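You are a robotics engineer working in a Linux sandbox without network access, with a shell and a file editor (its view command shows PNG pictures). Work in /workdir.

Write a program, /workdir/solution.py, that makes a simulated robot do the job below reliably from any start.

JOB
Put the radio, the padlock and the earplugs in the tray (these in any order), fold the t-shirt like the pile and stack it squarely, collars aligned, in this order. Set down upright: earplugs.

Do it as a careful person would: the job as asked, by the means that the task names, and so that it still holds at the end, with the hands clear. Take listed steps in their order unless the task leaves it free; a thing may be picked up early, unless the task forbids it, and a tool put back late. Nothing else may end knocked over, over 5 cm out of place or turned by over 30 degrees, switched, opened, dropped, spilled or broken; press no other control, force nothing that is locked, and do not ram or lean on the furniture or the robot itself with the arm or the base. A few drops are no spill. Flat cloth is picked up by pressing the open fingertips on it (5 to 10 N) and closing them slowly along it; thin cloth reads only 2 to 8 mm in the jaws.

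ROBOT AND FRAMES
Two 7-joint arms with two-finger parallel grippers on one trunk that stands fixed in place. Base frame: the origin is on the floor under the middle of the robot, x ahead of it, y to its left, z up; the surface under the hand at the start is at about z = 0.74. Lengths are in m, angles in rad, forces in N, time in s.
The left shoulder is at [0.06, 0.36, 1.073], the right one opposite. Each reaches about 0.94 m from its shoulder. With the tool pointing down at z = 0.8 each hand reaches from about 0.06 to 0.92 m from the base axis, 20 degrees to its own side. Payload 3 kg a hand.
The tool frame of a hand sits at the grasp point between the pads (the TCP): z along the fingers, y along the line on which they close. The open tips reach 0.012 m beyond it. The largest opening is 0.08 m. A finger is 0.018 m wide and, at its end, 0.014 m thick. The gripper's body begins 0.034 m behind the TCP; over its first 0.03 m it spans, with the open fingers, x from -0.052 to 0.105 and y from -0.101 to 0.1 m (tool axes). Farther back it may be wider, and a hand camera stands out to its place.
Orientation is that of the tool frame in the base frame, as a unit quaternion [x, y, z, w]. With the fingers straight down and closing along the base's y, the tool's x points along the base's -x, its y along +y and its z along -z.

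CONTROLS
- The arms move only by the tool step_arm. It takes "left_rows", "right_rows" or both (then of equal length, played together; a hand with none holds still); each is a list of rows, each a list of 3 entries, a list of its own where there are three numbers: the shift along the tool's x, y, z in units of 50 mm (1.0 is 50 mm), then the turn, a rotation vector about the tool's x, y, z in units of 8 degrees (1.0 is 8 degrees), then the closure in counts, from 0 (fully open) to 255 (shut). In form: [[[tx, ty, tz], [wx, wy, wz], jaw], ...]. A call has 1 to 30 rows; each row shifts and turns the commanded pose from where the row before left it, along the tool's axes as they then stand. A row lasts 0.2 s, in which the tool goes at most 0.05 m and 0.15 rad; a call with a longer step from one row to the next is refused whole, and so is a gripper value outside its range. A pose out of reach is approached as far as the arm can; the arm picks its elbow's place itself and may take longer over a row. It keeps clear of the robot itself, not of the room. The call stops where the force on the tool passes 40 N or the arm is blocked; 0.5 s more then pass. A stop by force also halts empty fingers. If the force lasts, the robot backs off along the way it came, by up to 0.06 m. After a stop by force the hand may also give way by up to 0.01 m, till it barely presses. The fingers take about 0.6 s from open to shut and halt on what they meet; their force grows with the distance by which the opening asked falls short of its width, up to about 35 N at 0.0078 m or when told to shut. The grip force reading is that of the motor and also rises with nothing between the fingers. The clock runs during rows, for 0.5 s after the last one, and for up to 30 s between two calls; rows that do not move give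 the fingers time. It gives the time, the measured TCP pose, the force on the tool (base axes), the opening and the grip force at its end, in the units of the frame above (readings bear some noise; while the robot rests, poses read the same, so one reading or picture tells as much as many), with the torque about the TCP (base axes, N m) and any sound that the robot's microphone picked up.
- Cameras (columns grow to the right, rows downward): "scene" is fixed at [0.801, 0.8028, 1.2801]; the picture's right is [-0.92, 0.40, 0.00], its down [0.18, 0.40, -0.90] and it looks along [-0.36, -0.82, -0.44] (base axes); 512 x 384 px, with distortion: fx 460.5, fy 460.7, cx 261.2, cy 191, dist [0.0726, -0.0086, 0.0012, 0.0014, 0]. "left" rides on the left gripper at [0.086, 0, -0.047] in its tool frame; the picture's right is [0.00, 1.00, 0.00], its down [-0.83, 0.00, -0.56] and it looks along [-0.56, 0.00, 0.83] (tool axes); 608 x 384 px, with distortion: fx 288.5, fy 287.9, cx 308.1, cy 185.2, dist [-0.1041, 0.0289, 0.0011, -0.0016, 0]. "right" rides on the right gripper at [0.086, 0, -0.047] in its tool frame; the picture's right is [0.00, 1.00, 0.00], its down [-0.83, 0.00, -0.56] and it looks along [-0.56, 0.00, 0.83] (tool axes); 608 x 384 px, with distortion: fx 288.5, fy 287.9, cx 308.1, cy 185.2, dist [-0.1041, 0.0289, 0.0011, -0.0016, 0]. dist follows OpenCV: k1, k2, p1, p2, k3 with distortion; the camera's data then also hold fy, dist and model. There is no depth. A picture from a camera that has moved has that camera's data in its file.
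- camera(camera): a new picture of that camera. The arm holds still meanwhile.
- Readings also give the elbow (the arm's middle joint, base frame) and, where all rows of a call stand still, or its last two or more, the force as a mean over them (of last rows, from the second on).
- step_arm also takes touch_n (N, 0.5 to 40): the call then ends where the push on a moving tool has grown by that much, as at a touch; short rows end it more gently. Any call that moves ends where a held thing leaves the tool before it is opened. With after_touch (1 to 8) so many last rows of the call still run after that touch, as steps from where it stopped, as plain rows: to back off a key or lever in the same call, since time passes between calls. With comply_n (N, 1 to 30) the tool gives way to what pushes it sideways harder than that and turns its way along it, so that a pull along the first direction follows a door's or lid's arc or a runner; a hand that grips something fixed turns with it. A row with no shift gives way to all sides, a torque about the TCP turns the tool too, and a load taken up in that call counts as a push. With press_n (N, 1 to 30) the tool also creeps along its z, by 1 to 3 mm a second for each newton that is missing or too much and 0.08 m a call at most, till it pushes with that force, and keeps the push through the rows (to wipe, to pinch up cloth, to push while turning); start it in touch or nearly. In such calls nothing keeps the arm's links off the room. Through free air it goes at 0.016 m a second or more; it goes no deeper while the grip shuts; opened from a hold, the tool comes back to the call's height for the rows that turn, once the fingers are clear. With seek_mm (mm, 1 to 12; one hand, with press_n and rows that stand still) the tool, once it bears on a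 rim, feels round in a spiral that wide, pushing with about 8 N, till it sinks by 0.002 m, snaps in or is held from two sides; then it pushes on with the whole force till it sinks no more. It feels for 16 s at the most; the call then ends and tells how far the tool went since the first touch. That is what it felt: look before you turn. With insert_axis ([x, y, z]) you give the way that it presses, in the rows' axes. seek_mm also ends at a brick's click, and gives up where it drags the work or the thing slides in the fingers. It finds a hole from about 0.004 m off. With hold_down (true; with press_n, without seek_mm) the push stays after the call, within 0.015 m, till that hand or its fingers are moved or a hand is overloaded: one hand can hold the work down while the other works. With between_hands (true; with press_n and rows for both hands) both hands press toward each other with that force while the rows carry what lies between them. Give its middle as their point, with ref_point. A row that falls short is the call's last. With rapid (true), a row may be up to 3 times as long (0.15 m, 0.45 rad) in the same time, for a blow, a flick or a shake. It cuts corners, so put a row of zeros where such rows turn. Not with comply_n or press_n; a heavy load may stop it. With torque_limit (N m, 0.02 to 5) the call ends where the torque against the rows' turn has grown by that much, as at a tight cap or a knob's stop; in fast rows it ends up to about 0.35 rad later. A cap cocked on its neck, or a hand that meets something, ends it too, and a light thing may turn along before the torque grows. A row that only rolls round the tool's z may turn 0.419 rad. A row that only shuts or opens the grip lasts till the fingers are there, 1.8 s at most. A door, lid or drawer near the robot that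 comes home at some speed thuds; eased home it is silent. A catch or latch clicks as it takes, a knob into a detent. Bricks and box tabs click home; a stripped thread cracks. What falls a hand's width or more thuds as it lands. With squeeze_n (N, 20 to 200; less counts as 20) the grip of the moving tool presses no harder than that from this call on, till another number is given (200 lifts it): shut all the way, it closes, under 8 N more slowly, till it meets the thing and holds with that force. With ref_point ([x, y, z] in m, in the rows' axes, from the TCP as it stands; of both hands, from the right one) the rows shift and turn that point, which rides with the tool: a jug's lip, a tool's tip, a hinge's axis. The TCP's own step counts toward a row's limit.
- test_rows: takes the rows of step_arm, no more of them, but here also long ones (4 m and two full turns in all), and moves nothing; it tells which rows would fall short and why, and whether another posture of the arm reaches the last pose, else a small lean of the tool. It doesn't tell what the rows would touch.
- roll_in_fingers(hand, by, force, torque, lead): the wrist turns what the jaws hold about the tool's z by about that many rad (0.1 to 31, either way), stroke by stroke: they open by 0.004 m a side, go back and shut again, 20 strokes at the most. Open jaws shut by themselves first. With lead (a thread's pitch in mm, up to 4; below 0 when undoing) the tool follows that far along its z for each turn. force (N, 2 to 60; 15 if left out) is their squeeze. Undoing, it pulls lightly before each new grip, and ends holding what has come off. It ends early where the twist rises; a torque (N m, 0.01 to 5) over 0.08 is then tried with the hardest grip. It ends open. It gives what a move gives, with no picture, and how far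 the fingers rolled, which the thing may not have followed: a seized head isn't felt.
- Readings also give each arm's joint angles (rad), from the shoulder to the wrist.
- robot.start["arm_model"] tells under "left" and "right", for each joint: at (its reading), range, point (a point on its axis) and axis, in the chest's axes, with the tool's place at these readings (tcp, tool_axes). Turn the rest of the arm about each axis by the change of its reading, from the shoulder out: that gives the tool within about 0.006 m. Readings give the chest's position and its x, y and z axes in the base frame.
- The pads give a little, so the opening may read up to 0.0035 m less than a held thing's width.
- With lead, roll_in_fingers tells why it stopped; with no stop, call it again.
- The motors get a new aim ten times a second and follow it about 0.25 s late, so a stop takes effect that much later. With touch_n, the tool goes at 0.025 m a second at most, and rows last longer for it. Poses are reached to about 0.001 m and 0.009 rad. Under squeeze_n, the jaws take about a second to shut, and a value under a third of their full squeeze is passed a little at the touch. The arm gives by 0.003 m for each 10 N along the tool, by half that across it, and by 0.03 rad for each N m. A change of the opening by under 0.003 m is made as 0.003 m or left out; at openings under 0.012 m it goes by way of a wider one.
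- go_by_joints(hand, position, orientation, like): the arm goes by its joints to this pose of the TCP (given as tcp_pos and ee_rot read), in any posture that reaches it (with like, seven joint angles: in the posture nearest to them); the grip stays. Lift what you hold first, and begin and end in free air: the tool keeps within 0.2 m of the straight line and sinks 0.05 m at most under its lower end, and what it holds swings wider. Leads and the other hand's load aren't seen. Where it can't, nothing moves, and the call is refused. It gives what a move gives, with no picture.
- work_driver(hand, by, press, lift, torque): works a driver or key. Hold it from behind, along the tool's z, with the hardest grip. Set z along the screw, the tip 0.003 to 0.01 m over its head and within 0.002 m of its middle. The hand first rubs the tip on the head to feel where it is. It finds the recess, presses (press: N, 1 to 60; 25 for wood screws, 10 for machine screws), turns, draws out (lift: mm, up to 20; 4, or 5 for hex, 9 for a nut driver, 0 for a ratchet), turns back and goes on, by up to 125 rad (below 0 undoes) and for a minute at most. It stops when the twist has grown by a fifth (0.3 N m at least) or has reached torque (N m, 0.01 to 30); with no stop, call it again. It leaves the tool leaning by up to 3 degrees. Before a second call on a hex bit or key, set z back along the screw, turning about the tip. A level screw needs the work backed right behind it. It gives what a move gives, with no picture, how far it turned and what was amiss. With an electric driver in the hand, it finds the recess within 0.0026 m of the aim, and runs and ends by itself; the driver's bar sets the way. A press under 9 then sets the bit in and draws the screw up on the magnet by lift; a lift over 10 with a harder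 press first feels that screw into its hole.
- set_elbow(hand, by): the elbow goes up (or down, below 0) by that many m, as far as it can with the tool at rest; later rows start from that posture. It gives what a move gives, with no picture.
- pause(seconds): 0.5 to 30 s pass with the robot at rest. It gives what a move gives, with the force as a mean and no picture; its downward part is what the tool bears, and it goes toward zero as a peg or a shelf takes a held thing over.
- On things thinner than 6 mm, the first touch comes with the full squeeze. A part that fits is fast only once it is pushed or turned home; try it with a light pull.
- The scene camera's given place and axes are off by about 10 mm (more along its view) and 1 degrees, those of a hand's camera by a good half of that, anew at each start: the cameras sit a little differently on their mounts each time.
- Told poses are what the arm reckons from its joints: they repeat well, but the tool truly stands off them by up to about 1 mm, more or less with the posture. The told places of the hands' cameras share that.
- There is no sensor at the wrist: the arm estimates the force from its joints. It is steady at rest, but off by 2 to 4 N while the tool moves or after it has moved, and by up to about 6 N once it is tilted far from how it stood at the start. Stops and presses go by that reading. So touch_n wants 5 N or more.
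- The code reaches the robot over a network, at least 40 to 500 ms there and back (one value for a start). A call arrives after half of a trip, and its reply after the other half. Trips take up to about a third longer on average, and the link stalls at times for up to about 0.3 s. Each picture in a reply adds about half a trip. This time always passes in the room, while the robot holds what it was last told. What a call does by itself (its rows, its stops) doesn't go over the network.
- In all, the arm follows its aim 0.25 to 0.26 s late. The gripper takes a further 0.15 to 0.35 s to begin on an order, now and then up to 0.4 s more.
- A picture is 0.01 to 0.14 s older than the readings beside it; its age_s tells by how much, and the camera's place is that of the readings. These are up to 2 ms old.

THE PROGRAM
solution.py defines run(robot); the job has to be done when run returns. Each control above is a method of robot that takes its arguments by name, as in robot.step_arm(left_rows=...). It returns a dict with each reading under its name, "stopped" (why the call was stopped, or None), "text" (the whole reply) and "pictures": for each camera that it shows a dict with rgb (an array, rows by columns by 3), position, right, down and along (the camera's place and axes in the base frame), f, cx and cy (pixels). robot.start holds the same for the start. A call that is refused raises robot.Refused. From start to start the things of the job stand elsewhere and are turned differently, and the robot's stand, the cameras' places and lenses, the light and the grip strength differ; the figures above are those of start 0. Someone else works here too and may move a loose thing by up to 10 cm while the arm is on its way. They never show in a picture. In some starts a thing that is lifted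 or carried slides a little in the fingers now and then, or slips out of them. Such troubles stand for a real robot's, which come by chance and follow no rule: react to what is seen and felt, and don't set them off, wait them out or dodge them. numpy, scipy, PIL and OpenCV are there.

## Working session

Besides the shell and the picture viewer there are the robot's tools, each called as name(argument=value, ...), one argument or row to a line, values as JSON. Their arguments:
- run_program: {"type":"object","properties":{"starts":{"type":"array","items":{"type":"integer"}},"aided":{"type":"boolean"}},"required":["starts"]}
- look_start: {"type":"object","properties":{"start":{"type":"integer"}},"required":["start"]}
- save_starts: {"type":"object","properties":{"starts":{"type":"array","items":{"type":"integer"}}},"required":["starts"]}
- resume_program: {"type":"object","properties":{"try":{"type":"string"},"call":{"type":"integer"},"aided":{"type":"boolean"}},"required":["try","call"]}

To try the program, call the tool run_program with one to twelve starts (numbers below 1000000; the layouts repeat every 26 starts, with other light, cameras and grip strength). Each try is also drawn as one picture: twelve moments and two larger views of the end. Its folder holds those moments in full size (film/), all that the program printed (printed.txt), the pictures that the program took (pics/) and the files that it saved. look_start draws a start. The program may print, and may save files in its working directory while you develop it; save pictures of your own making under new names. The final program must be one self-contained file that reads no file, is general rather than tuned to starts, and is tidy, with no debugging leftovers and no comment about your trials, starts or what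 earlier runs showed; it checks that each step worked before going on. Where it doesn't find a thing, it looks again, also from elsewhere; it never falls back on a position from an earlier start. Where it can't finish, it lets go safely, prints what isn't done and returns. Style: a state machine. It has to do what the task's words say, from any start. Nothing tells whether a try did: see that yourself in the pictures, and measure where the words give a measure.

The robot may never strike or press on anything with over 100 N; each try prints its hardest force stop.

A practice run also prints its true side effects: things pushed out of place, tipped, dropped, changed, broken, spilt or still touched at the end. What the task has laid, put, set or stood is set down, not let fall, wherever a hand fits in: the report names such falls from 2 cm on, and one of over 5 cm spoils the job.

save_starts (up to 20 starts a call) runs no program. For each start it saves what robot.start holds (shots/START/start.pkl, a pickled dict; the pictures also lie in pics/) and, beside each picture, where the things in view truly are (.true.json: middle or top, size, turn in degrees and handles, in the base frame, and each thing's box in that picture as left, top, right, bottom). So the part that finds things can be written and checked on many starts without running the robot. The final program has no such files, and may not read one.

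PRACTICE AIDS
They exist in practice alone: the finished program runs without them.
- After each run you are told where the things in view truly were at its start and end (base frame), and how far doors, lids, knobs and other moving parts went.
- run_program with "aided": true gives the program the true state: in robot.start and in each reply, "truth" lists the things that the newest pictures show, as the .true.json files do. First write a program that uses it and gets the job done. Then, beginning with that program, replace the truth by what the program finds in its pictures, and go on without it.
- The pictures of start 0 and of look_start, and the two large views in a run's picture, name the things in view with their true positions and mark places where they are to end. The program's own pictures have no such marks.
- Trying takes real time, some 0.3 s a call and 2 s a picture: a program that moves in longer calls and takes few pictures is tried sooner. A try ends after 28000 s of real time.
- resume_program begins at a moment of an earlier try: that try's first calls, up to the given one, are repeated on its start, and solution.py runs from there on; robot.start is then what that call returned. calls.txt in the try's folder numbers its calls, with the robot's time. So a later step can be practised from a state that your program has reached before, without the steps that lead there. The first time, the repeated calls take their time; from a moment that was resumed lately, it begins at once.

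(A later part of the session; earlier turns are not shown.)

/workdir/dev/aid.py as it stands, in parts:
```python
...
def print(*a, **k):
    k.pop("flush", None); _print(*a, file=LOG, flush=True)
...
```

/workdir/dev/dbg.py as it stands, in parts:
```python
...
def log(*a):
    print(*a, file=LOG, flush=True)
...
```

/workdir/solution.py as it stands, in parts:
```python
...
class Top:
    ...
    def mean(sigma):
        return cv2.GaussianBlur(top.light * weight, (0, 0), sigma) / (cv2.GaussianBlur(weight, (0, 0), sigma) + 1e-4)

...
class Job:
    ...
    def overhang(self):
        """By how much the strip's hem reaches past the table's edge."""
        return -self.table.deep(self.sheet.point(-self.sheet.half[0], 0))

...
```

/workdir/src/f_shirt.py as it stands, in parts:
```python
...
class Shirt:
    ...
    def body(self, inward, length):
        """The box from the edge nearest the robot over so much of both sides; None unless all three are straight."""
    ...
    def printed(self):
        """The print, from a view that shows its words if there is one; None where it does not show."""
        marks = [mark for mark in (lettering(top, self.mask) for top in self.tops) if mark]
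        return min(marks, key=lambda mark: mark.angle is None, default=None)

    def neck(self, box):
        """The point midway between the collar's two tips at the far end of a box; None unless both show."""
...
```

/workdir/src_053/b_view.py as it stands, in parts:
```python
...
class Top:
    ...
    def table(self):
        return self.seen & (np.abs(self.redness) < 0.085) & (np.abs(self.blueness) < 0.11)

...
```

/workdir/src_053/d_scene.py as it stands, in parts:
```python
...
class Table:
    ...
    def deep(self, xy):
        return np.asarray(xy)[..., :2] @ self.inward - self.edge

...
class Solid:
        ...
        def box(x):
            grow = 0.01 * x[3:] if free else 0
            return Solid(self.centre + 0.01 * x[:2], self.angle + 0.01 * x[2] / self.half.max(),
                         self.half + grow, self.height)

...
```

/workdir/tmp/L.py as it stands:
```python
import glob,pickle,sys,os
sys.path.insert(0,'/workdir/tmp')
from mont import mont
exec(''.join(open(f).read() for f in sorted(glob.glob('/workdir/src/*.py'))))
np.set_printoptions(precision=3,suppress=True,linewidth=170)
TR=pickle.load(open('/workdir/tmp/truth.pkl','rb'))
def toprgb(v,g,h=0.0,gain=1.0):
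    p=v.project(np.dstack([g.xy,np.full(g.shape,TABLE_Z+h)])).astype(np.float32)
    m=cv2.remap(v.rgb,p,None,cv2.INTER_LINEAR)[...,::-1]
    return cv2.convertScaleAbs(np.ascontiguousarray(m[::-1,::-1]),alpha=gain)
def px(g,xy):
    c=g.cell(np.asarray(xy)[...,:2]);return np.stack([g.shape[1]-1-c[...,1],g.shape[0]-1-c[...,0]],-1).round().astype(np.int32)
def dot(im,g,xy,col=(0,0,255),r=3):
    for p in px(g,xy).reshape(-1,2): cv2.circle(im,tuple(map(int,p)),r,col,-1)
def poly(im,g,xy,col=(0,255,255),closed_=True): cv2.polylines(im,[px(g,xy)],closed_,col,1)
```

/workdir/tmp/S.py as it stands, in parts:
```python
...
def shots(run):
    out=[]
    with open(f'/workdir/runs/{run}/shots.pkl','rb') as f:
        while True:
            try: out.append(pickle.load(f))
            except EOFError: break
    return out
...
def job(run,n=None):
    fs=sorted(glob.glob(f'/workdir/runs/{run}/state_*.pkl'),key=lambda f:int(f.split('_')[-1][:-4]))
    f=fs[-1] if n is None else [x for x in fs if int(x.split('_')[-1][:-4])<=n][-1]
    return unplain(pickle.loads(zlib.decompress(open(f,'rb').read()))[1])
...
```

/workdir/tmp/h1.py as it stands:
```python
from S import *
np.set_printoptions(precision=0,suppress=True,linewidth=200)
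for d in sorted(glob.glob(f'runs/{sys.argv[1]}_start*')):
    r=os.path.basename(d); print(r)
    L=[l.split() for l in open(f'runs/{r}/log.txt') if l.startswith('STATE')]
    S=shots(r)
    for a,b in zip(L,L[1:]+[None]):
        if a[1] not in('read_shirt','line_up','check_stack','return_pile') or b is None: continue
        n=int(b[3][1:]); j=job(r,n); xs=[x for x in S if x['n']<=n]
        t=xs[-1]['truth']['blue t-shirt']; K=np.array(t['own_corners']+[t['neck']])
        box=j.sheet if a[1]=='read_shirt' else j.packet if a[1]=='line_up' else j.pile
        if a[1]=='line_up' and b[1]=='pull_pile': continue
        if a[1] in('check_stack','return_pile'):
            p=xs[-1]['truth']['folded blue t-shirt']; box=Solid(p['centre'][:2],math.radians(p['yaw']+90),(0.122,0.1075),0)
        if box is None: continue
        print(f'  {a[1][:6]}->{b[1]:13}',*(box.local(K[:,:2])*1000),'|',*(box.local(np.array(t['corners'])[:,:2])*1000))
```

View /workdir/tmp/a.png

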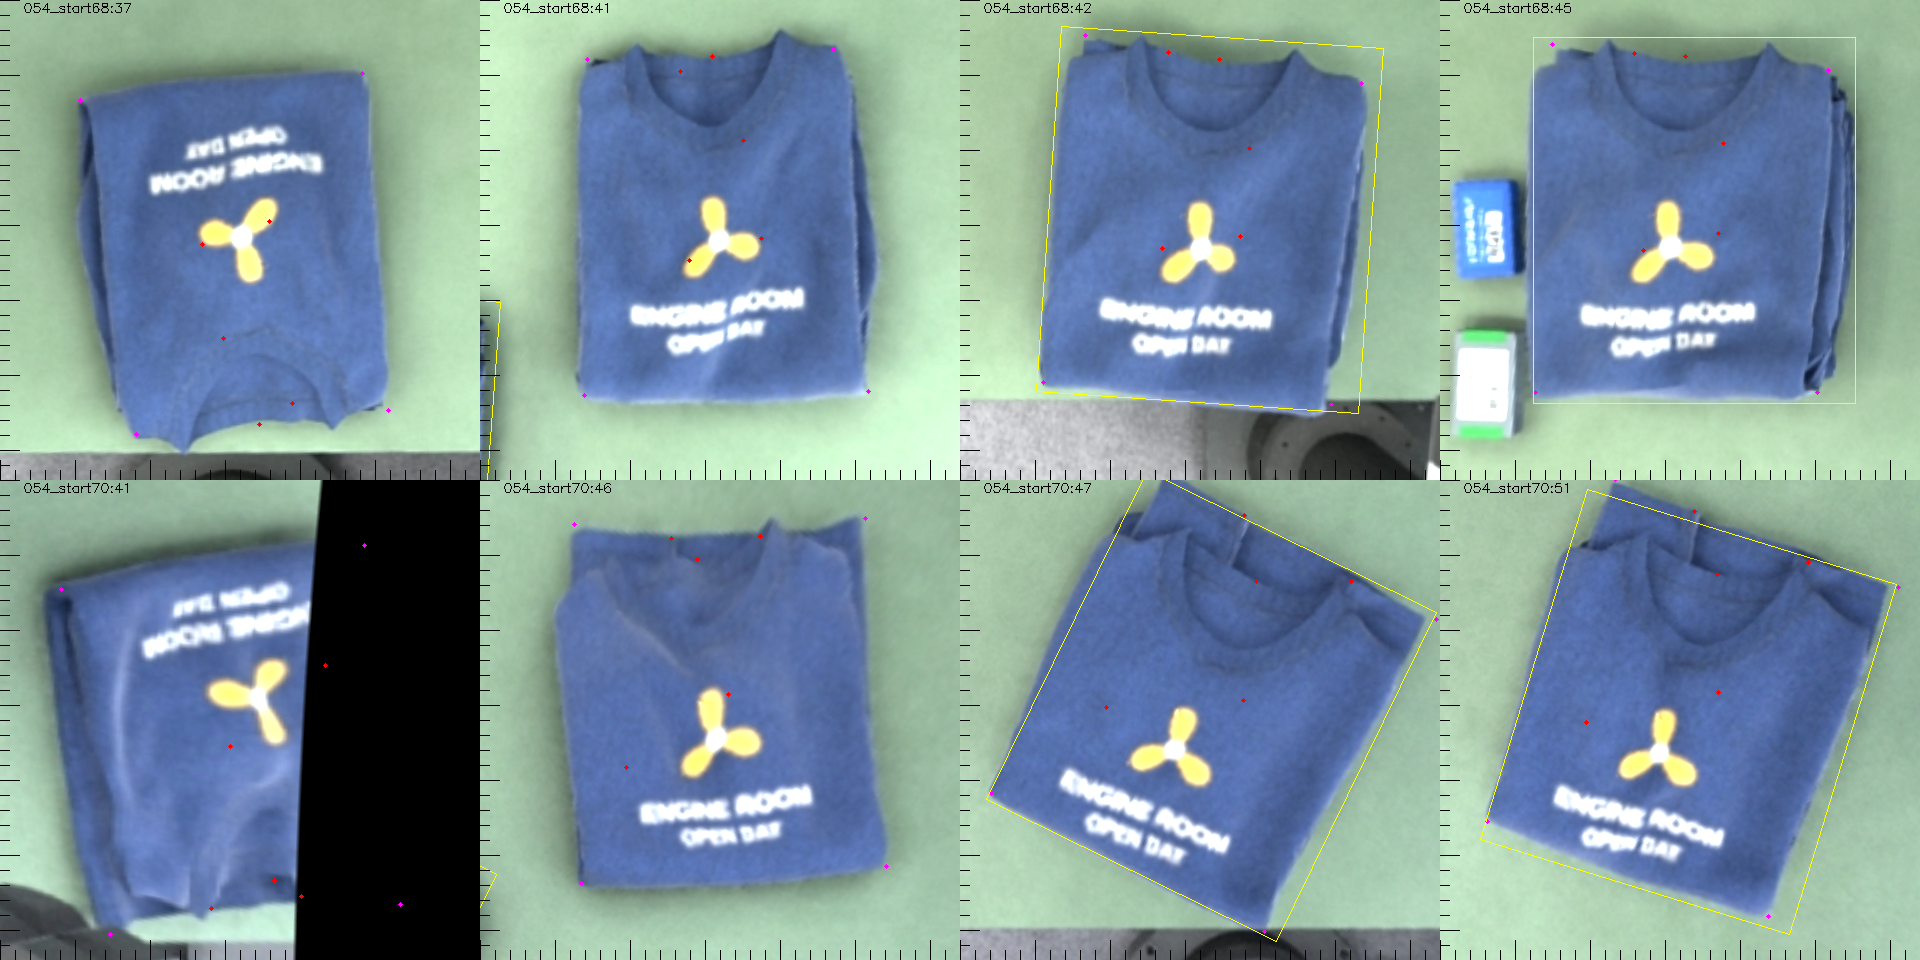

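```bash
cd /workdir && export PYTHONPATH=$PYTHONPATH:tmp && sed -n '/^STATE check_stack/,$p' runs/054_start70/log.txt | cut -c1-250 | grep -v SHIRT | sed 's/.*pile (array/   pile (/' | cut -c1-140; python3 tmp/h1.py 054 | sed -n '/start70/,/start71/p'; grep -n -A16 "^STATE fold_half" runs/054_start70/log.txt | cut -c1-200; grep -n -A12 "^STATE fold_half" runs/054_start68/log.txt | cut -c1-200
```

```text
STATE check_stack after #210 cpu 23.2
  #211 [419.0|2555] go_b n= {'hand': 'right'} l:[0.618 0.346 0.94 ] g39.7 F[-0.  0. -2.] r:[ 0.42 -0.4   1.08] g39.9 F[ 0. -1. -1.] 
  #212 [420.9|2557] go_b n= {'hand': 'left'} l:[0.681 0.246 1.121] g39.7 F[-1. -1. -2.] r:[ 0.42  -0.401  1.08 ] g39.9 F[-0.  0.  0.] 
  #213 look left shot 47
   pile (([0.671, 0.228]), array([0.242, 0.211]), np.float64(-0.488)) goal (array([0.67 , 0.227]),
STATE return_pile after #213 cpu 23.5
  #214 [424.3|2563] go_b n= {'hand': 'left'} l:[0.505 0.256 0.91 ] g39.7 F[ 1. -0. -1.] r:[ 0.42 -0.4   1.08] g39.9 F[ 0. -0. -0.] 
  #215 [425.4|2565] step n=2 {'rapid': True} l:[0.515 0.254 0.84 ] g79.8 F[-0. -1. -1.] 
  #216 [426.5|2567] step n=2  l:[0.516 0.254 0.794] g79.8 F[ 0.  1. -1.] 
  #217 [428.6|2573] step n=1 {'touch_n': 11} l:[0.516 0.254 0.76 ] g79.8 F[ 0.  0. -1.] 
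  #218 [430.6|2600] step n=5  l:[0.572 0.239 0.759] g79.8 F[-2.  1. -1.] 
  #219 [432.3|2608] step n=5  l:[0.551 0.242 0.91 ] g79.8 F[-1.  1. -2.] 
  #220 [435.3|2611] go_b n= {'hand': 'left'} l:[0.69  0.233 1.12 ] g79.8 F[-2. -0. -1.] r:[ 0.42 -0.4   1.08] g39.9 F[ 0. -1.  0.] 
  #221 look left shot 48
   pile (([0.702, 0.214]), array([0.236, 0.211]), np.float64(-0.491)) goal (array([0.67 , 0.227]),
STATE return_pile after #221 cpu 23.8
  #222 [439.1|2616] go_b n= {'hand': 'left'} l:[0.594 0.109 0.91 ] g79.8 F[-1. -1. -2.] r:[ 0.42 -0.4   1.08] g39.9 F[0. 0. 1.] 
  #223 [440.4|2617] step n=2 {'rapid': True} l:[0.602 0.117 0.839] g79.8 F[-1.  0. -2.] 
  #224 [441.5|2619] step n=2  l:[0.602 0.116 0.796] g79.8 F[-0.  0. -2.] 
  #225 [443.7|2624] step n=1 {'touch_n': 11} l:[0.602 0.117 0.759] g79.8 F[-1. -0. -2.] 
  #226 [447.3|2661] step n=14  l:[0.743 0.236 0.759] g79.8 F[-1.  0. -1.] 
  #227 [449.1|2669] step n=5  l:[0.727 0.222 0.909] g79.8 F[ 1.  0. -3.] 
  #228 [454.9|2674] go_b n= {'hand': 'left'} l:[0.84  0.342 1.12 ] g79.8 F[-0. -0. -2.] r:[ 0.42 -0.4   1.08] g39.9 F[ 1.  0. -1.] 
  #229 look left shot 49
   pile (([0.806, 0.346]), array([0.241, 0.209]), np.float64(-0.35)) goal (array([0.67 , 0.227]), 
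STATE return_pile after #229 cpu 24.1
  #230 [456.7|2677] go_b n= {'hand': 'left'} l:[0.81  0.496 0.911] g79.8 F[-2.  0. -1.] r:[ 0.42 -0.4   1.08] g39.9 F[ 0.  0. -1.] 
  #231 [457.8|2678] step n=2 {'rapid': True} l:[0.811 0.485 0.842] g79.8 F[-0. -1.  1.] 
  #232 [459.2|2680] step n=2  l:[0.809 0.486 0.791] g79.8 F[-1. -1. -2.] 
  #233 [461.2|2690] step n=1 {'touch_n': 11} l:[0.81  0.485 0.76 ] g79.8 F[ 1. -1. -1.] 
  #234 [462.7|2709] step n=4  l:[0.812 0.45  0.76 ] g79.8 F[-0.  1. -1.] 
  #235 [464.5|2723] step n=5  l:[0.812 0.47  0.909] g79.8 F[-1. -0. -1.] 
  #236 [466.0|2725] go_b n= {'hand': 'left'} l:[0.814 0.35  1.12 ] g79.8 F[-1. -1. -2.] r:[ 0.42 -0.4   1.08] g39.9 F[ 0. -1. -0.] 
  #237 look left shot 50
   pile (([0.802, 0.337]), array([0.239, 0.204]), np.float64(-0.374)) goal (array([0.67 , 0.227]),
STATE return_pile after #237 cpu 24.4
  #238 [469.2|2730] go_b n= {'hand': 'left'} l:[0.674 0.444 0.91 ] g79.8 F[-1.  0. -1.] r:[ 0.42 -0.4   1.08] g39.9 F[ 0. -1. -1.] 
  #239 [470.4|2731] step n=2 {'rapid': True} l:[0.683 0.435 0.843] g79.8 F[ 0. -1. -0.] 
  #240 [471.5|2733] step n=2  l:[0.682 0.437 0.793] g79.8 F[-1.  0. -2.] 
  #241 [473.7|2743] step n=1 {'touch_n': 11} l:[0.682 0.436 0.759] g79.8 F[-1. -1. -1.] 
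  #242 [475.4|2768] step n=5  l:[0.72  0.409 0.76 ] g79.8 F[-2.  0. -2.] 
  #243 [477.1|2777] step n=5  l:[0.705 0.422 0.91 ] g79.8 F[ 0. -0. -1.] 
  #244 [480.5|2781] go_b n= {'hand': 'left'} l:[0.841 0.332 1.12 ] g79.8 F[-0.  0. -1.] r:[ 0.42 -0.4   1.08] g39.9 F[-0. -1. -1.] 
  #245 look left shot 51
   pile (([0.831, 0.321]), array([0.24 , 0.204]), np.float64(-0.353)) goal (array([0.67 , 0.227]),
STATE return_pile after #245 cpu 24.8
   pile (([0.831, 0.321]), array([0.24 , 0.204]), np.float64(-0.353)) goal (array([0.67 , 0.227]),
054_start70
  read_s->fold_side     [-201. -174.] [-186.  167.] [ 97. 191.] [ 104. -211.] [229.  -3.] | [-195.  163.] [-201. -174.] [ 166. -203.] [169. 184.]
  read_s->fold_side     [-197. -174.] [-180.  162.] [101.  21.] [ 109. -213.] [233.  -3.] | [-197. -174.] [ 170. -205.] [225.  93.] [-188.  156.]
  read_s->shift_shirt   [-189. -177.] [-178.  161.] [101.  29.] [98. -6.] [234.  -2.] | [-186.  155.] [-189. -177.] [216. -99.] [226.  95.]
  read_s->fold_side     [-201. -174.] [-183.  161.] [97. 23.] [ 94. -12.] [230.  -5.] | [-183.  161.] [-201. -174.] [ 214. -103.] [220.  92.]
  read_s->fold_side     [-203. -174.] [-187.   22.] [97. 23.] [ 94. -12.] [230.  -5.] | [-232.   83.] [-203. -174.] [ 214. -103.] [220.  92.]
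  read_s->shift_shirt   [-205.  -21.] [-186.   24.] [99. 23.] [ 96. -12.] [232.  -5.] | [-230.   85.] [-236.  -81.] [ 216. -103.] [222.  92.]
  read_s->shift_shirt   [-132.  -36.] [-129.   29.] [96. 31.] [92. -3.] [231.  -1.] | [-124.   94.] [-139.  -89.] [211. -95.] [223.  95.]
  read_s->fold_half     [-116.  -48.] [-118.   27.] [95. 29.] [92. -6.] [231.  -2.] | [-102.   97.] [-138.  -88.] [212. -97.] [223.  94.]
  line_u->slide_packet  [114.  27.] [114. -34.] [ 9. -6.] [-36.  63.] [101.  11.] | [ 122. -102.] [128.  92.] [-112.  100.] [-110. -104.]
  line_u->push_pile     [114.  26.] [111. -33.] [ 8. -6.] [-37.  65.] [99.  9.] | [-112.   99.] [-113. -104.] [ 119. -104.] [127.  90.]
  line_u->stack         [114.  25.] [111. -34.] [ 8. -6.] [-37.  64.] [99.  9.] | [-112.   99.] [-113. -104.] [ 119. -104.] [127.  90.]
  check_->return_pile   [124.  36.] [115. -47.] [ 13. -17.] [-32.  62.] [88.  9.] | [-119.  -97.] [ 118. -109.] [130.  94.] [-117.  107.]
  return->return_pile   [127.  35.] [118. -47.] [ 16. -17.] [-28.  63.] [91. 10.] | [-115.  -95.] [ 120. -109.] [132.  94.] [-112.  108.]
  return->return_pile   [129.  37.] [118. -45.] [ 18. -13.] [-26.  66.] [92. 13.] | [-115.  -89.] [ 120. -108.] [134.  95.] [-109.  112.]
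  return->return_pile   [129.  36.] [119. -46.] [ 18. -15.] [-27.  63.] [93. 10.] | [-114.  -91.] [ 121. -109.] [133.  93.] [-110.  106.]
  return->return_pile   [129.  35.] [119. -47.] [ 18. -15.] [-27.  63.] [94.  9.] | [-115.  -90.] [ 120. -110.] [134.  92.] [-109.  107.]
054_start71
212:STATE fold_half after #154 cpu 18.6
213-  #155 [293.5|1838] step n=7 {'rapid': True} l:[0.785 0.043 0.804] g29.6 F[-1. -1. -0.] r:[ 0.79  -0.13   0.803] g29.6 F[-0. -1.  1.] 
214-  #156 [295.4|1849] step n=2  l:[0.784 0.042 0.758] g29.6 F[-2.  0.  1.] r:[ 0.791 -0.133  0.759] g29.6 F[-1. -1.  1.] 
215-  #157 [298.4|1888] step n=11 {'press_n': 7} l:[0.775 0.032 0.757] g3.0 F[-0.  2.  6.] r:[ 0.78  -0.125  0.758] g3.6 F[ 2. -1.  7.] 
216-  #158 [303.9|1958] step n=24  l:[0.46  0.013 0.766] g3.0 F[-0. -2. -0.] r:[ 0.482 -0.15   0.769] g3.4 F[ 1. -1.  2.] 
217-  #159 [305.2|1975] step n=3  l:[0.46  0.014 0.771] g30.0 F[-1. -2. -1.] r:[ 0.481 -0.15   0.772] g30.6 F[ 1. -1. -0.] 
218-  #160 [307.5|2003] step n=4  l:[0.462 0.014 0.91 ] g30.0 F[-2. -0. -2.] r:[ 0.482 -0.15   0.911] g30.6 F[ 0. -2. -1.] 
219-  #161 [310.3|2016] go_b n= {'hand': 'right'} l:[0.462 0.014 0.91 ] g30.0 F[-1. -0. -2.] r:[ 0.42 -0.4   1.08] g30.6 F[-0. -1. -0.] 
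220-  #162 [312.8|2020] step n=5 {'rapid': True} l:[ 0.598 -0.058  0.809] g80.0 F[ 0. -0.  0.] 
221-  #163 [313.9|2028] step n=2  l:[ 0.599 -0.059  0.769] g80.0 F[ 0.  1. -0.] 
222-  #164 [315.0|2045] step n=1 {'touch_n': 7} l:[ 0.598 -0.06   0.763] g79.8 F[-0. -0.  2.] 
223-  #165 [317.3|2083] step n=8 {'press_n': 5} l:[ 0.713 -0.059  0.761] g80.0 F[-4.  0.  4.] 
224-  #166 [318.6|2097] step n=3  l:[ 0.713 -0.058  0.875] g80.0 F[-1.  0. -2.] 
225-STATE line_up after #166 cpu 19.1
226-  #167 [319.7|2099] step n=1  l:[ 0.713 -0.058  0.91 ] g80.0 F[-0. -0. -1.] 
227-  #168 [324.7|2106] go_b n= {'hand': 'left'} l:[0.824 0.334 1.121] g80.0 F[-1.  0. -2.] r:[ 0.42 -0.4   1.08] g30.6 F[ 0. -1.  1.] 
228-  #169 look left shot 40
186:STATE fold_half after #136 cpu 17.0
187-  #137 [232.0|1513] step n=8 {'rapid': True} l:[0.744 0.083 0.799] g30.0 F[ 0. -1.  0.] r:[ 0.74  -0.067  0.8  ] g30.0 F[ 1.  0. -0.] 
188-  #138 [233.7|1529] step n=2  l:[0.746 0.084 0.762] g30.0 F[0. 0. 0.] r:[ 0.742 -0.068  0.761] g30.0 F[1. 0. 1.] 
189-  #139 [236.5|1569] step n=11 {'press_n': 7} l:[0.736 0.075 0.758] g3.2 F[3. 3. 7.] r:[ 0.731 -0.06   0.758] g3.2 F[ 3. -1.  8.] 
190-  #140 [241.9|1646] step n=24  l:[0.311 0.07  0.769] g3.2 F[1. 1. 0.] r:[ 0.324 -0.076  0.769] g3.2 F[2. 1. 2.] 
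191-  #141 [243.1|1665] step n=3  l:[0.31  0.069 0.773] g30.0 F[ 0.  1. -2.] r:[ 0.323 -0.076  0.773] g30.2 F[ 2. -2.  1.] 
192-  #142 [245.6|1692] step n=4  l:[0.311 0.069 0.91 ] g30.0 F[-1.  1. -1.] r:[ 0.325 -0.075  0.91 ] g30.2 F[ 1. -0.  2.] 
193-  #143 [248.5|1702] go_b n= {'hand': 'right'} l:[0.311 0.069 0.91 ] g30.0 F[-0.  1. -1.] r:[ 0.42 -0.4   1.08] g30.2 F[ 0. -1.  1.] 
194-  #144 [250.8|1705] step n=5 {'rapid': True} l:[0.449 0.001 0.809] g80.0 F[1. 1. 1.] 
195-  #145 [252.0|1716] step n=2  l:[0.45  0.002 0.768] g80.0 F[0. 0. 2.] 
196-  #146 [252.8|1728] step n=1 {'touch_n': 7} l:[0.45  0.001 0.764] g80.0 F[0. 1. 5.] 
197-  #147 [255.0|1765] step n=8 {'press_n': 5} l:[0.562 0.002 0.763] g80.0 F[-2. -0.  4.] 
198-  #148 [256.9|1778] step n=3  l:[0.563 0.002 0.876] g80.0 F[ 1.  1. -0.] 
```

```bash
cd /workdir && export PYTHONPATH=$PYTHONPATH:tmp && grep -E "SHIRT" runs/054_start63/log.txt | cut -c1-200; python3 - <<'E'
from S import *
S=shots('054_start63')
print([(k,x['state'],x['hand'][0]) for k,x in enumerate(S) if k>20])
E
cat tmp/V.py
```

```text
   SHIRT -> tow_tip [[0.633, 0.084, 0.002], [0.71, 0.053, 0.004], [0.724, -0.002, 0.001], [0.637, 0.156, 0.001], [0.816, 0.086, 0.009]] open 0.18 top 0.828 c [0.714, 0.084] PILE [([0.756, 0.391], -83.
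   SHIRT -> shake_out [[0.486, -0.218, 0.002], [0.454, 0.12, 0.012], [0.756, 0.248, 0.006], [0.775, -0.199, 0.016], [0.637, 0.008, 0.006]] open 0.65 top 0.777 c [0.674, -0.018] PILE [([0.756, 0.391], 
   SHIRT -> shake_out [[0.406, -0.17, 0.005], [0.409, 0.169, 0.012], [0.748, 0.199, 0.001], [0.749, -0.189, 0.013], [0.871, 0.015, 0.002]] open 0.93 top 0.77 c [0.655, 0.006] PILE [([0.756, 0.391], -8
   SHIRT -> shift_shirt [[0.403, -0.175, 0.005], [0.401, 0.168, 0.011], [0.751, 0.187, 0.001], [0.754, -0.182, 0.007], [0.869, 0.017, 0.002]] open 0.93 top 0.767 c [0.653, 0.005] PILE [([0.756, 0.391]
   SHIRT -> shake_out [[0.472, -0.175, 0.006], [0.468, 0.167, 0.011], [0.807, 0.189, 0.001], [0.775, -0.181, 0.008], [0.919, 0.008, 0.006]] open 0.89 top 0.77 c [0.711, 0.006] PILE [([0.756, 0.391], -
   SHIRT -> shift_shirt [[0.403, -0.172, 0.005], [0.401, 0.171, 0.011], [0.76, 0.176, 0.001], [0.752, -0.185, 0.007], [0.87, 0.012, 0.003]] open 0.93 top 0.766 c [0.654, 0.004] PILE [([0.756, 0.391], 
   SHIRT -> take_tip [[0.469, -0.172, 0.006], [0.469, 0.171, 0.01], [0.796, 0.176, 0.001], [0.757, -0.181, 0.008], [0.901, 0.008, 0.006]] open 0.86 top 0.774 c [0.704, 0.005] PILE [([0.756, 0.391], -8
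   SHIRT -> take_pair [[0.758, -0.25, 0.007], [0.494, -0.043, 0.015], [0.722, 0.289, 0.006], [0.438, -0.041, 0.008], [0.595, 0.197, 0.002]] open 0.55 top 0.779 c [0.642, 0.034] PILE [([0.756, 0.391], 
   SHIRT -> shake_out [[0.415, -0.099, 0.002], [0.488, 0.252, 0.008], [0.731, 0.207, 0.014], [0.752, -0.232, 0.014], [0.715, 0.044, 0.006]] open 0.7 top 0.786 c [0.674, 0.039] PILE [([0.756, 0.391], -
   SHIRT -> fold_side [[0.405, -0.174, 0.003], [0.416, 0.175, 0.012], [0.764, 0.193, 0.001], [0.737, -0.187, 0.001], [0.874, 0.016, 0.002]] open 0.94 top 0.772 c [0.654, 0.011] PILE [([0.756, 0.391], 
[(21, 'read_shirt', 'r'), (22, 'tow_tip', 'r'), (23, 'take_second', 'l'), (24, 'read_shirt', 'l'), (25, 'read_shirt', 'r'), (26, 'read_shirt', 'l'), (27, 'read_shirt', 'r'), (28, 'read_shirt', 'l'), (29, 'read_shirt', 'r'), (30, 'read_shirt', 'l'), (31, 'read_shirt', 'r'), (32, 'read_shirt', 'l'), (33, 'read_shirt', 'r'), (34, 'read_shirt', 'l'), (35, 'read_shirt', 'r'), (36, 'take_second', 'l'), (37, 'read_shirt', 'l'), (38, 'read_shirt', 'r'), (39, 'read_shirt', 'l'), (40, 'read_shirt', 'r'), (41, 'read_shirt', 'l'), (42, 'read_shirt', 'r')]
from S import *
# V.py cols size run[:states] ... : top views of each look of the shirt (two views merged)
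cols,size=int(sys.argv[1]),int(sys.argv[2]); ims=[]
for a in sys.argv[3:]:
    r,*f=a.split(':'); S=[x for x in shots(r) if x['hand']!='scene' and x['state'] in ('read_shirt','line_up','check_stack','stack','fold_side','fold_half')]
    groups=[]
    for x in S:
        if groups and x['n']==groups[-1][-1]['n']+1 and x['hand']!=groups[-1][-1]['hand']: groups[-1].append(x)
        else: groups.append([x])
    idx=range(len(groups))
    if f: idx=[i for p in f[0].split(',') for i in (list(idx)[slice(*[int(q) if q else None for q in p.split('..')])] if '..' in p else [list(idx)[int(p)]])]
    for i in idx:
        G=groups[i]; t=G[-1]['truth'].get('blue t-shirt'); c=np.array(t['centre'][:2])
        small=t['lies_open']<0.4; h=t["centre"][2]-TABLE_Z+(0.012 if small else 0)
        half=0.19 if small else 0.29
        g=Grid.around(c,half-1e-6,2*half/size)
        V=[view(x) for x in G]; im=toprgb(V[0],g,h)
        if len(V)>1:
            other=toprgb(V[1],g,h).astype(float); ok=[v.top(g,h).seen[::-1,::-1] for v in V]
            both=ok[0]&ok[1]
            if both.sum()>100: other*=im[both].mean(0)/other[both].mean(0)
            use=(ok[1]&(~ok[0]|(g.xy[::-1,::-1,1]<c[1]-0.0)))
            im[use]=other.clip(0,255)[use]
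        im=cv2.convertScaleAbs(im,alpha=150/max(40,np.median(im[size//3:-size//3,size//3:-size//3,0]))*1.15)
        dot(im,g,np.array(t['own_corners']+[t['neck']]),(0,0,255),2)
        p=G[-1]['truth'].get('folded blue t-shirt')
        if p and small: poly(im,g,rectangle(np.array(p['centre'][:2]),math.radians(p['yaw']+90),(0.122,0.1075)))
        cv2.putText(im,f"{r[4:]} {i} #{G[0]['n']} {G[0]['state']}",(3,12),0,0.45,(0,0,0),1); ims.append(im[:size,:size])
while len(ims)%cols: ims.append(np.zeros_like(ims[0]))
cv2.imwrite('tmp/a.png',np.vstack([np.hstack(ims[i:i+cols]) for i in range(0,len(ims),cols)]))
```

```bash
cd /workdir && export PYTHONPATH=$PYTHONPATH:tmp && python3 tmp/V.py 4 480 054_start63:1..9; python3 - <<'E'
from S import *
r='054_start63'
L=[l.split() for l in open(f'runs/{r}/log.txt') if l.startswith('STATE')]
for a,b in zip(L,L[1:]):
    if a[1]!='read_shirt': continue
    j=job(r,int(b[3][1:])); sh=j.shirt; box=sh.body(j.table.inward,0.19)
    print(b[1],'edge',round(j.table.edge,3),box and (box.centre,box.half,round(box.angle,3)),'neck',box and sh.neck(box),'print',sh.printed() and sh.printed().centre,'area',round(sh.area,3),'mindeep',j.table.deep(sh.outline).min().round(3))
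E
```

```text
tow_tip edge 0.388 None neck None print None area 0.026 mindeep 0.214
shake_out edge 0.388 (array([ 0.628, -0.033]), array([0.164, 0.178]), 0.095) neck None print [ 0.758 -0.002] area 0.121 mindeep 0.064
shake_out edge 0.388 (array([0.641, 0.004]), array([0.242, 0.176]), -0.001) neck None print None area 0.172 mindeep 0.01
shift_shirt edge 0.388 (array([0.639, 0.005]), array([0.241, 0.177]), 0.019) neck None print None area 0.174 mindeep 0.008
shake_out edge 0.388 (array([0.694, 0.004]), array([0.23 , 0.175]), 0.021) neck None print None area 0.167 mindeep 0.076
shift_shirt edge 0.388 (array([0.639, 0.004]), array([0.242, 0.176]), 0.007) neck None print None area 0.173 mindeep 0.008
take_tip edge 0.388 (array([0.688, 0.003]), array([0.224, 0.175]), 0.012) neck None print None area 0.16 mindeep 0.076
take_pair edge 0.388 None neck None print None area 0.099 mindeep 0.048
shake_out edge 0.388 (array([0.629, 0.045]), array([0.186, 0.174]), -0.182) neck None print None area 0.132 mindeep 0.028
fold_side edge 0.388 (array([0.643, 0.009]), array([0.245, 0.176]), 0.019) neck [0.885 0.017] print None area 0.175 mindeep 0.008
```

View /workdir/tmp/a.png

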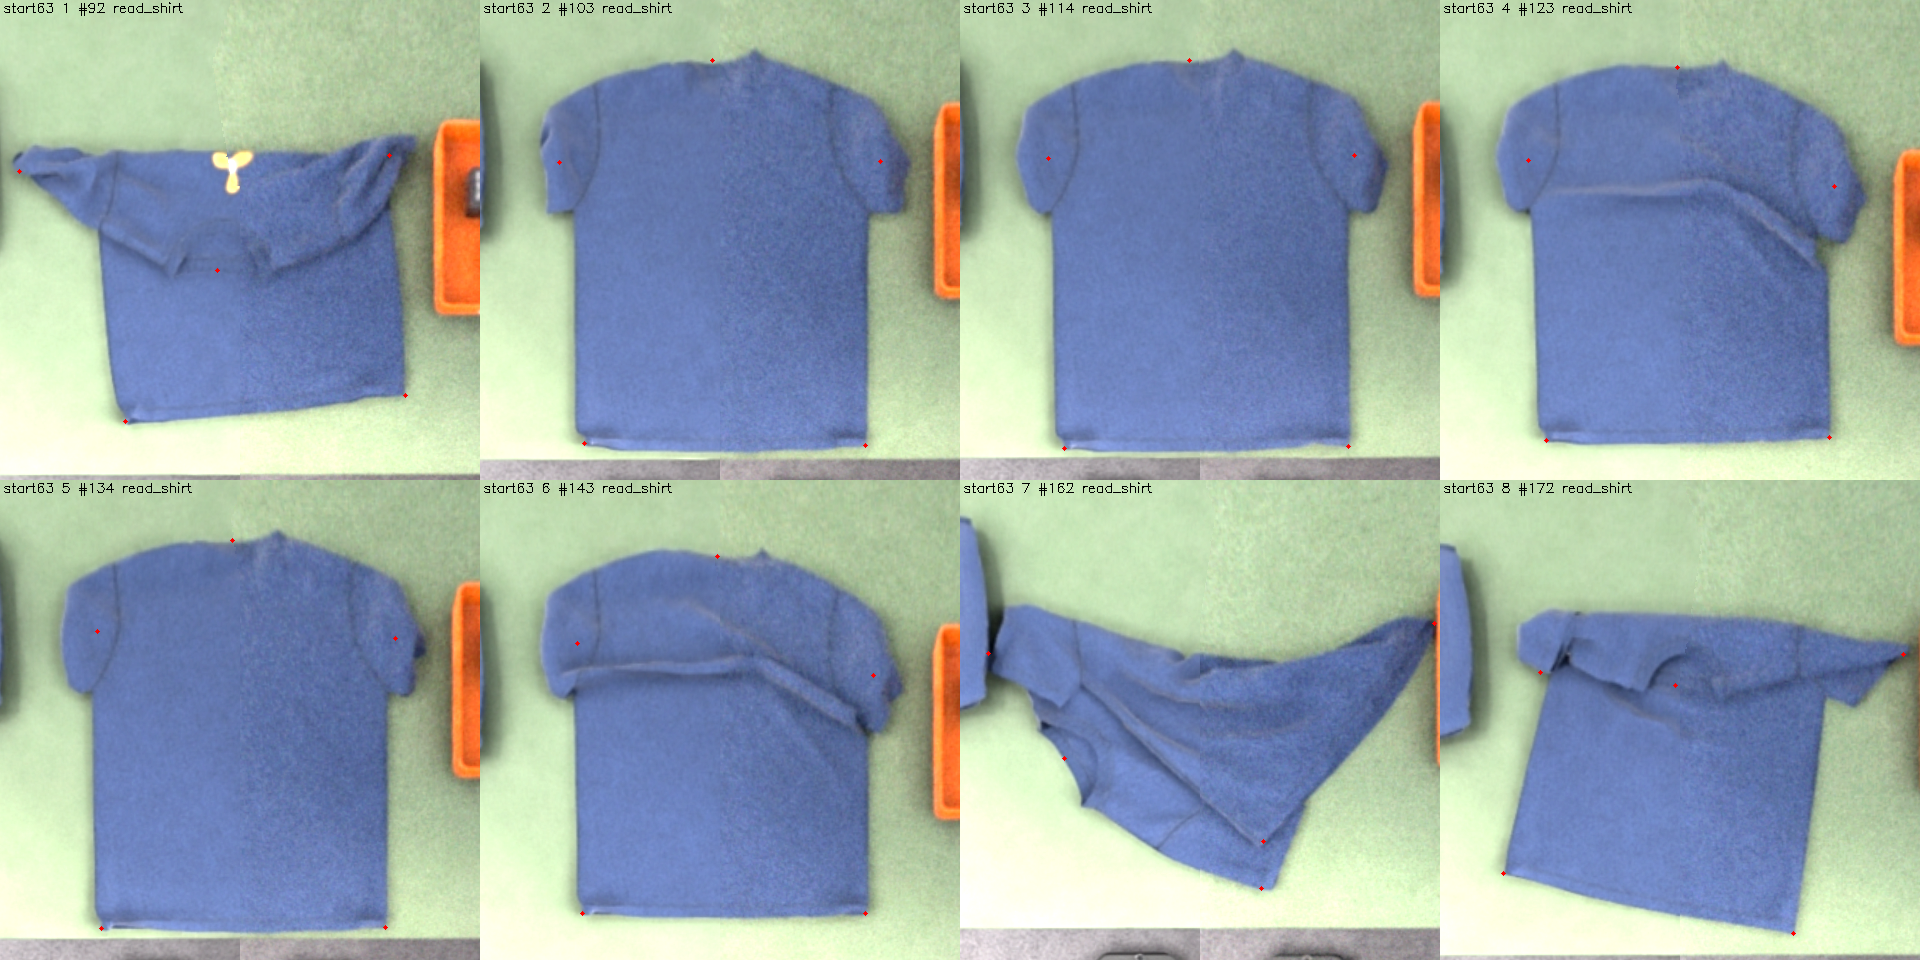

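```bash
cd /workdir && export PYTHONPATH=$PYTHONPATH:tmp && cat > tmp/h3.py <<'E'
from S import *
for d in sorted(glob.glob('runs/0*_start*')):
    r=os.path.basename(d)
    if int(r[:3])<int(sys.argv[1]) or not os.path.exists(d+'/shots.pkl'): continue
    L=[l.split() for l in open(f'runs/{r}/log.txt') if l.startswith('STATE')]
    i=next((i for i,l in enumerate(L) if l[1]=='fold_half'),None)
    if i is None or i+2>=len(L): continue
    S=shots(r); j=job(r,int(L[i][3][1:]))
    try: oh=j.overhang()
    except Exception as e: continue
    xs=[x for x in S if x['state']=='line_up']
    if len(xs)<2: continue
    t=xs[1]['truth']['blue t-shirt']; C=np.array(t['corners'])[:,:2]; N=np.array(t['neck'][:2]); c=np.array(t['centre'][:2])
    al=-j.sheet.along; a=np.sort((C-c)@al); 
    tv=[l for l in open(d+'/solution.py') if l.startswith('TURNOVER')]
    print(r,'edge',round(j.table.edge,2),'overhang',round(oh,3),'far corners',(a[2:]*1000).round(),'neck',round((N-c)@al*1000),'fold',round(a[:2].mean()*1000),'diff',round((a[2:].mean()-(N-c)@al)*1000),tv and tv[0][-35:-1])
E
python3 tmp/h3.py 36; sed -n '/^STATE pick_item/,/^STATE read_shirt/p' runs/054_start69/log.txt | cut -c1-170 | sed -n '36,100p'
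```

```text
038_start3 edge 0.34 overhang 0.061 far corners [103. 128.] neck 115 fold -106 diff 0 []
040_start0 edge 0.44 overhang 0.09 far corners [78. 96.] neck 45 fold -130 diff 41 []
040_start12 edge 0.24 overhang 0.066 far corners [116. 143.] neck 107 fold -98 diff 22 []
040_start19 edge 0.49 overhang 0.134 far corners [ 38. 147.] neck 76 fold -88 diff 16 []
040_start2 edge 0.39 overhang 0.061 far corners [74. 85.] neck 51 fold -99 diff 28 []
040_start8 edge 0.44 overhang 0.09 far corners [107. 146.] neck 101 fold -127 diff 25 []
040_start9 edge 0.39 overhang 0.102 far corners [-15.  75.] neck 38 fold -71 diff -8 []
042_start19 edge 0.49 overhang 0.134 far corners [120. 126.] neck 116 fold -105 diff 7 ), (-0.98, 0.055), (-1.06, 0.033))
043_start30 edge 0.44 overhang 0.085 far corners [112. 114.] neck 119 fold -104 diff -6 ), (-0.98, 0.055), (-1.06, 0.033))
043_start31 edge 0.39 overhang 0.043 far corners [109. 127.] neck 114 fold -100 diff 4 ), (-0.98, 0.055), (-1.06, 0.033))
043_start32 edge 0.39 overhang 0.044 far corners [113. 119.] neck 124 fold -98 diff -8 ), (-0.98, 0.055), (-1.06, 0.033))
043_start33 edge 0.39 overhang 0.045 far corners [111. 128.] neck 120 fold -103 diff -1 ), (-0.98, 0.055), (-1.06, 0.033))
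043_start39 edge 0.39 overhang 0.041 far corners [113. 136.] neck 120 fold -102 diff 4 ), (-0.98, 0.055), (-1.06, 0.033))
053_start52 edge 0.44 overhang 0.072 far corners [117. 120.] neck 119 fold -107 diff 0 ), (-0.98, 0.055), (-1.06, 0.033))
053_start53 edge 0.39 overhang 0.043 far corners [113. 123.] neck 120 fold -104 diff -3 ), (-0.98, 0.055), (-1.06, 0.033))
053_start54 edge 0.39 overhang 0.046 far corners [112. 116.] neck 117 fold -109 diff -3 ), (-0.98, 0.055), (-1.06, 0.033))
053_start55 edge 0.34 overhang 0.041 far corners [116. 125.] neck 118 fold -95 diff 3 ), (-0.98, 0.055), (-1.06, 0.033))
053_start60 edge 0.44 overhang 0.093 far corners [125. 125.] neck 114 fold -105 diff 12 ), (-0.98, 0.055), (-1.06, 0.033))
053_start61 edge 0.39 overhang 0.062 far corners [120. 124.] neck 118 fold -104 diff 4 ), (-0.98, 0.055), (-1.06, 0.033))
054_start67 edge 0.44 overhang 0.1 far corners [109. 140.] neck 115 fold -101 diff 9 ), (-0.99, 0.055), (-1.09, 0.033))
054_start68 edge 0.34 overhang 0.043 far corners [116. 128.] neck 123 fold -102 diff -1 ), (-0.99, 0.055), (-1.09, 0.033))
054_start69 edge 0.24 overhang 0.04 far corners [110. 123.] neck 123 fold -107 diff -7 ), (-0.99, 0.055), (-1.09, 0.033))
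054_start70 edge 0.49 overhang 0.143 far corners [131. 136.] neck 108 fold -103 diff 25 ), (-0.99, 0.055), (-1.09, 0.033))
054_start71 edge 0.49 overhang 0.145 far corners [119. 142.] neck 107 fold -99 diff 24 ), (-0.99, 0.055), (-1.09, 0.033))
STATE pick_item after #41 cpu 10.1
  #42 [81.4|190] go_b n= {'hand': 'left'} l:[0.359 0.63  1.08 ] g79.9 F[-0.  0. -1.] r:[ 0.586 -0.339  0.86 ] g49.7 F[ 0.  1. -4.] 
  #43 [82.6|192] step n=2  r:[ 0.586 -0.339  0.91 ] g49.7 F[ 1.  0. -2.] 
TROUBLE pick_item no free way to the earplugs line 1535
STATE check_item after #44 cpu 10.1
  #45 look right shot 15
  #46 [85.2|198] go_b n= {'hand': 'left'} l:[0.303 0.425 1.1  ] g79.9 F[-0.  0.  1.] r:[ 0.586 -0.34   0.91 ] g49.7 F[ 0. -0. -0.] 
  #47 look left shot 16
STATE choose_item after #47 cpu 10.4
STATE pick_item after #47 cpu 10.5
  #48 [87.7|204] go_b n= {'hand': 'left'} l:[0.36 0.63 1.08] g79.9 F[-1.  0. -1.] r:[ 0.586 -0.339  0.91 ] g49.7 F[-0.  0. -1.] 
TROUBLE pick_item no free way to the earplugs line 1535
STATE check_item after #49 cpu 10.5
  #50 look right shot 17
  #51 [90.2|210] go_b n= {'hand': 'left'} l:[0.304 0.425 1.1  ] g79.9 F[-1. -1.  0.] r:[ 0.586 -0.34   0.91 ] g49.7 F[-0.  1. -1.] 
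  #52 look left shot 18
STATE choose_item after #52 cpu 10.8
STATE pick_item after #52 cpu 11.4
  #53 [93.5|215] go_b n= {'hand': 'left'} l:[0.323 0.426 0.92 ] g79.9 F[-0.  1.  0.] r:[ 0.586 -0.339  0.91 ] g49.7 F[-0. -1. -1.] 
  #54 [94.7|218] step n=2  l:[0.324 0.426 0.86 ] g66.0 F[-0.  0.  1.] 
  #55 look left shot 19
  #56 [96.6|221] step n=3  l:[0.323 0.427 0.807] g66.0 F[-1. -1.  1.] 
  #57 [99.0|225] step n=4 {'touch_n': 8} l:[0.323 0.428 0.768] g66.0 F[-2. -0.  1.] 
  #58 [100.9|228] step n=1  l:[0.324 0.427 0.768] g41.3 F[-1. -0.  0.] 
STATE place_item after #58 cpu 11.5
  #59 [101.9|231] step n=1  l:[0.323 0.428 0.788] g42.0 F[-0. -0.  0.] 
  #60 [103.7|235] step n=5  l:[0.328 0.266 0.79 ] g41.3 F[-1.  1. -0.] 
  #61 [105.6|239] step n=3 {'touch_n': 6} l:[0.329 0.266 0.772] g41.3 F[-2.  1.  2.] stopped in row 3 (left hand): the force on the tool changed by as much
  #62 [107.4|243] step n=3  l:[0.329 0.266 0.772] g56.2 F[-1.  1.  0.] 
  #63 [108.7|246] step n=3  l:[0.328 0.266 0.859] g56.2 F[-1. -0. -0.] 
STATE check_item after #63 cpu 11.6
  #64 look left shot 20
STATE choose_item after #64 cpu 11.6
STATE pick_item after #64 cpu 11.9
  #65 [110.9|250] step n=2  l:[0.329 0.266 0.911] g56.2 F[-1.  0.  0.] 
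  #66 [113.0|254] go_b n= {'hand': 'left'} l:[0.359 0.63  1.08 ] g56.2 F[-1.  1. -2.] r:[ 0.586 -0.339  0.91 ] g49.7 F[-1. -1. -2.] 
TROUBLE pick_item no free way to the earplugs line 1535
STATE check_item after #67 cpu 11.9
  #68 look right shot 21
  #69 [116.2|260] go_b n= {'hand': 'left'} l:[0.315 0.252 1.1  ] g56.2 F[-1.  0.  2.] r:[ 0.586 -0.339  0.91 ] g49.7 F[-0. -1. -1.] 
  #70 look left shot 22
STATE choose_item after #70 cpu 12.1
STATE pick_item after #70 cpu 12.5
  #71 [119.6|267] go_b n= {'hand': 'left'} l:[0.36 0.63 1.08] g56.2 F[ 0.  0. -1.] r:[ 0.586 -0.339  0.91 ] g49.7 F[-0. -0. -2.] 
TROUBLE pick_item no free way to the earplugs line 1535
STATE check_item after #72 cpu 12.6
  #73 look right shot 23
  #74 [122.8|274] go_b n= {'hand': 'left'} l:[0.311 0.254 1.1  ] g56.2 F[-1. -0.  1.] r:[ 0.586 -0.339  0.91 ] g49.7 F[-0. -2. -0.] 
  #75 look left shot 24
STATE choose_item after #75 cpu 12.8
STATE pick_item after #75 cpu 13.3
  #76 [126.3|282] go_b n= {'hand': 'left'} l:[0.36 0.63 1.08] g56.2 F[ 0. -0. -2.] r:[ 0.586 -0.339  0.91 ] g49.7 F[ 0. -1. -2.] 
TROUBLE pick_item no free way to the earplugs line 1535
STATE check_item after #77 cpu 13.4
  #78 look right shot 25
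  #79 [129.5|288] go_b n= {'hand': 'left'} l:[0.311 0.254 1.1  ] g56.2 F[-0. -0.  2.] r:[ 0.586 -0.339  0.91 ] g49.7 F[ 0.  0. -2.] 
  #80 look left shot 26
STATE choose_item after #80 cpu 13.6
STATE pick_item after #80 cpu 14.3
  #81 [133.2|295] go_b n= {'hand': 'left'} l:[0.36 0.63 1.08] g56.2 F[-0.  1. -0.] r:[ 0.586 -0.339  0.91 ] g49.7 F[ 1. -0. -2.] 
TROUBLE pick_item no free way to the earplugs line 1535
STATE check_item after #82 cpu 14.3
  #83 look right shot 27
  #84 [136.3|301] go_b n= {'hand': 'left'} l:[0.312 0.254 1.1  ] g56.2 F[-1.  0.  2.] r:[ 0.586 -0.339  0.91 ] g49.7 F[ 1.  0. -1.] 
  #85 look left shot 28
```

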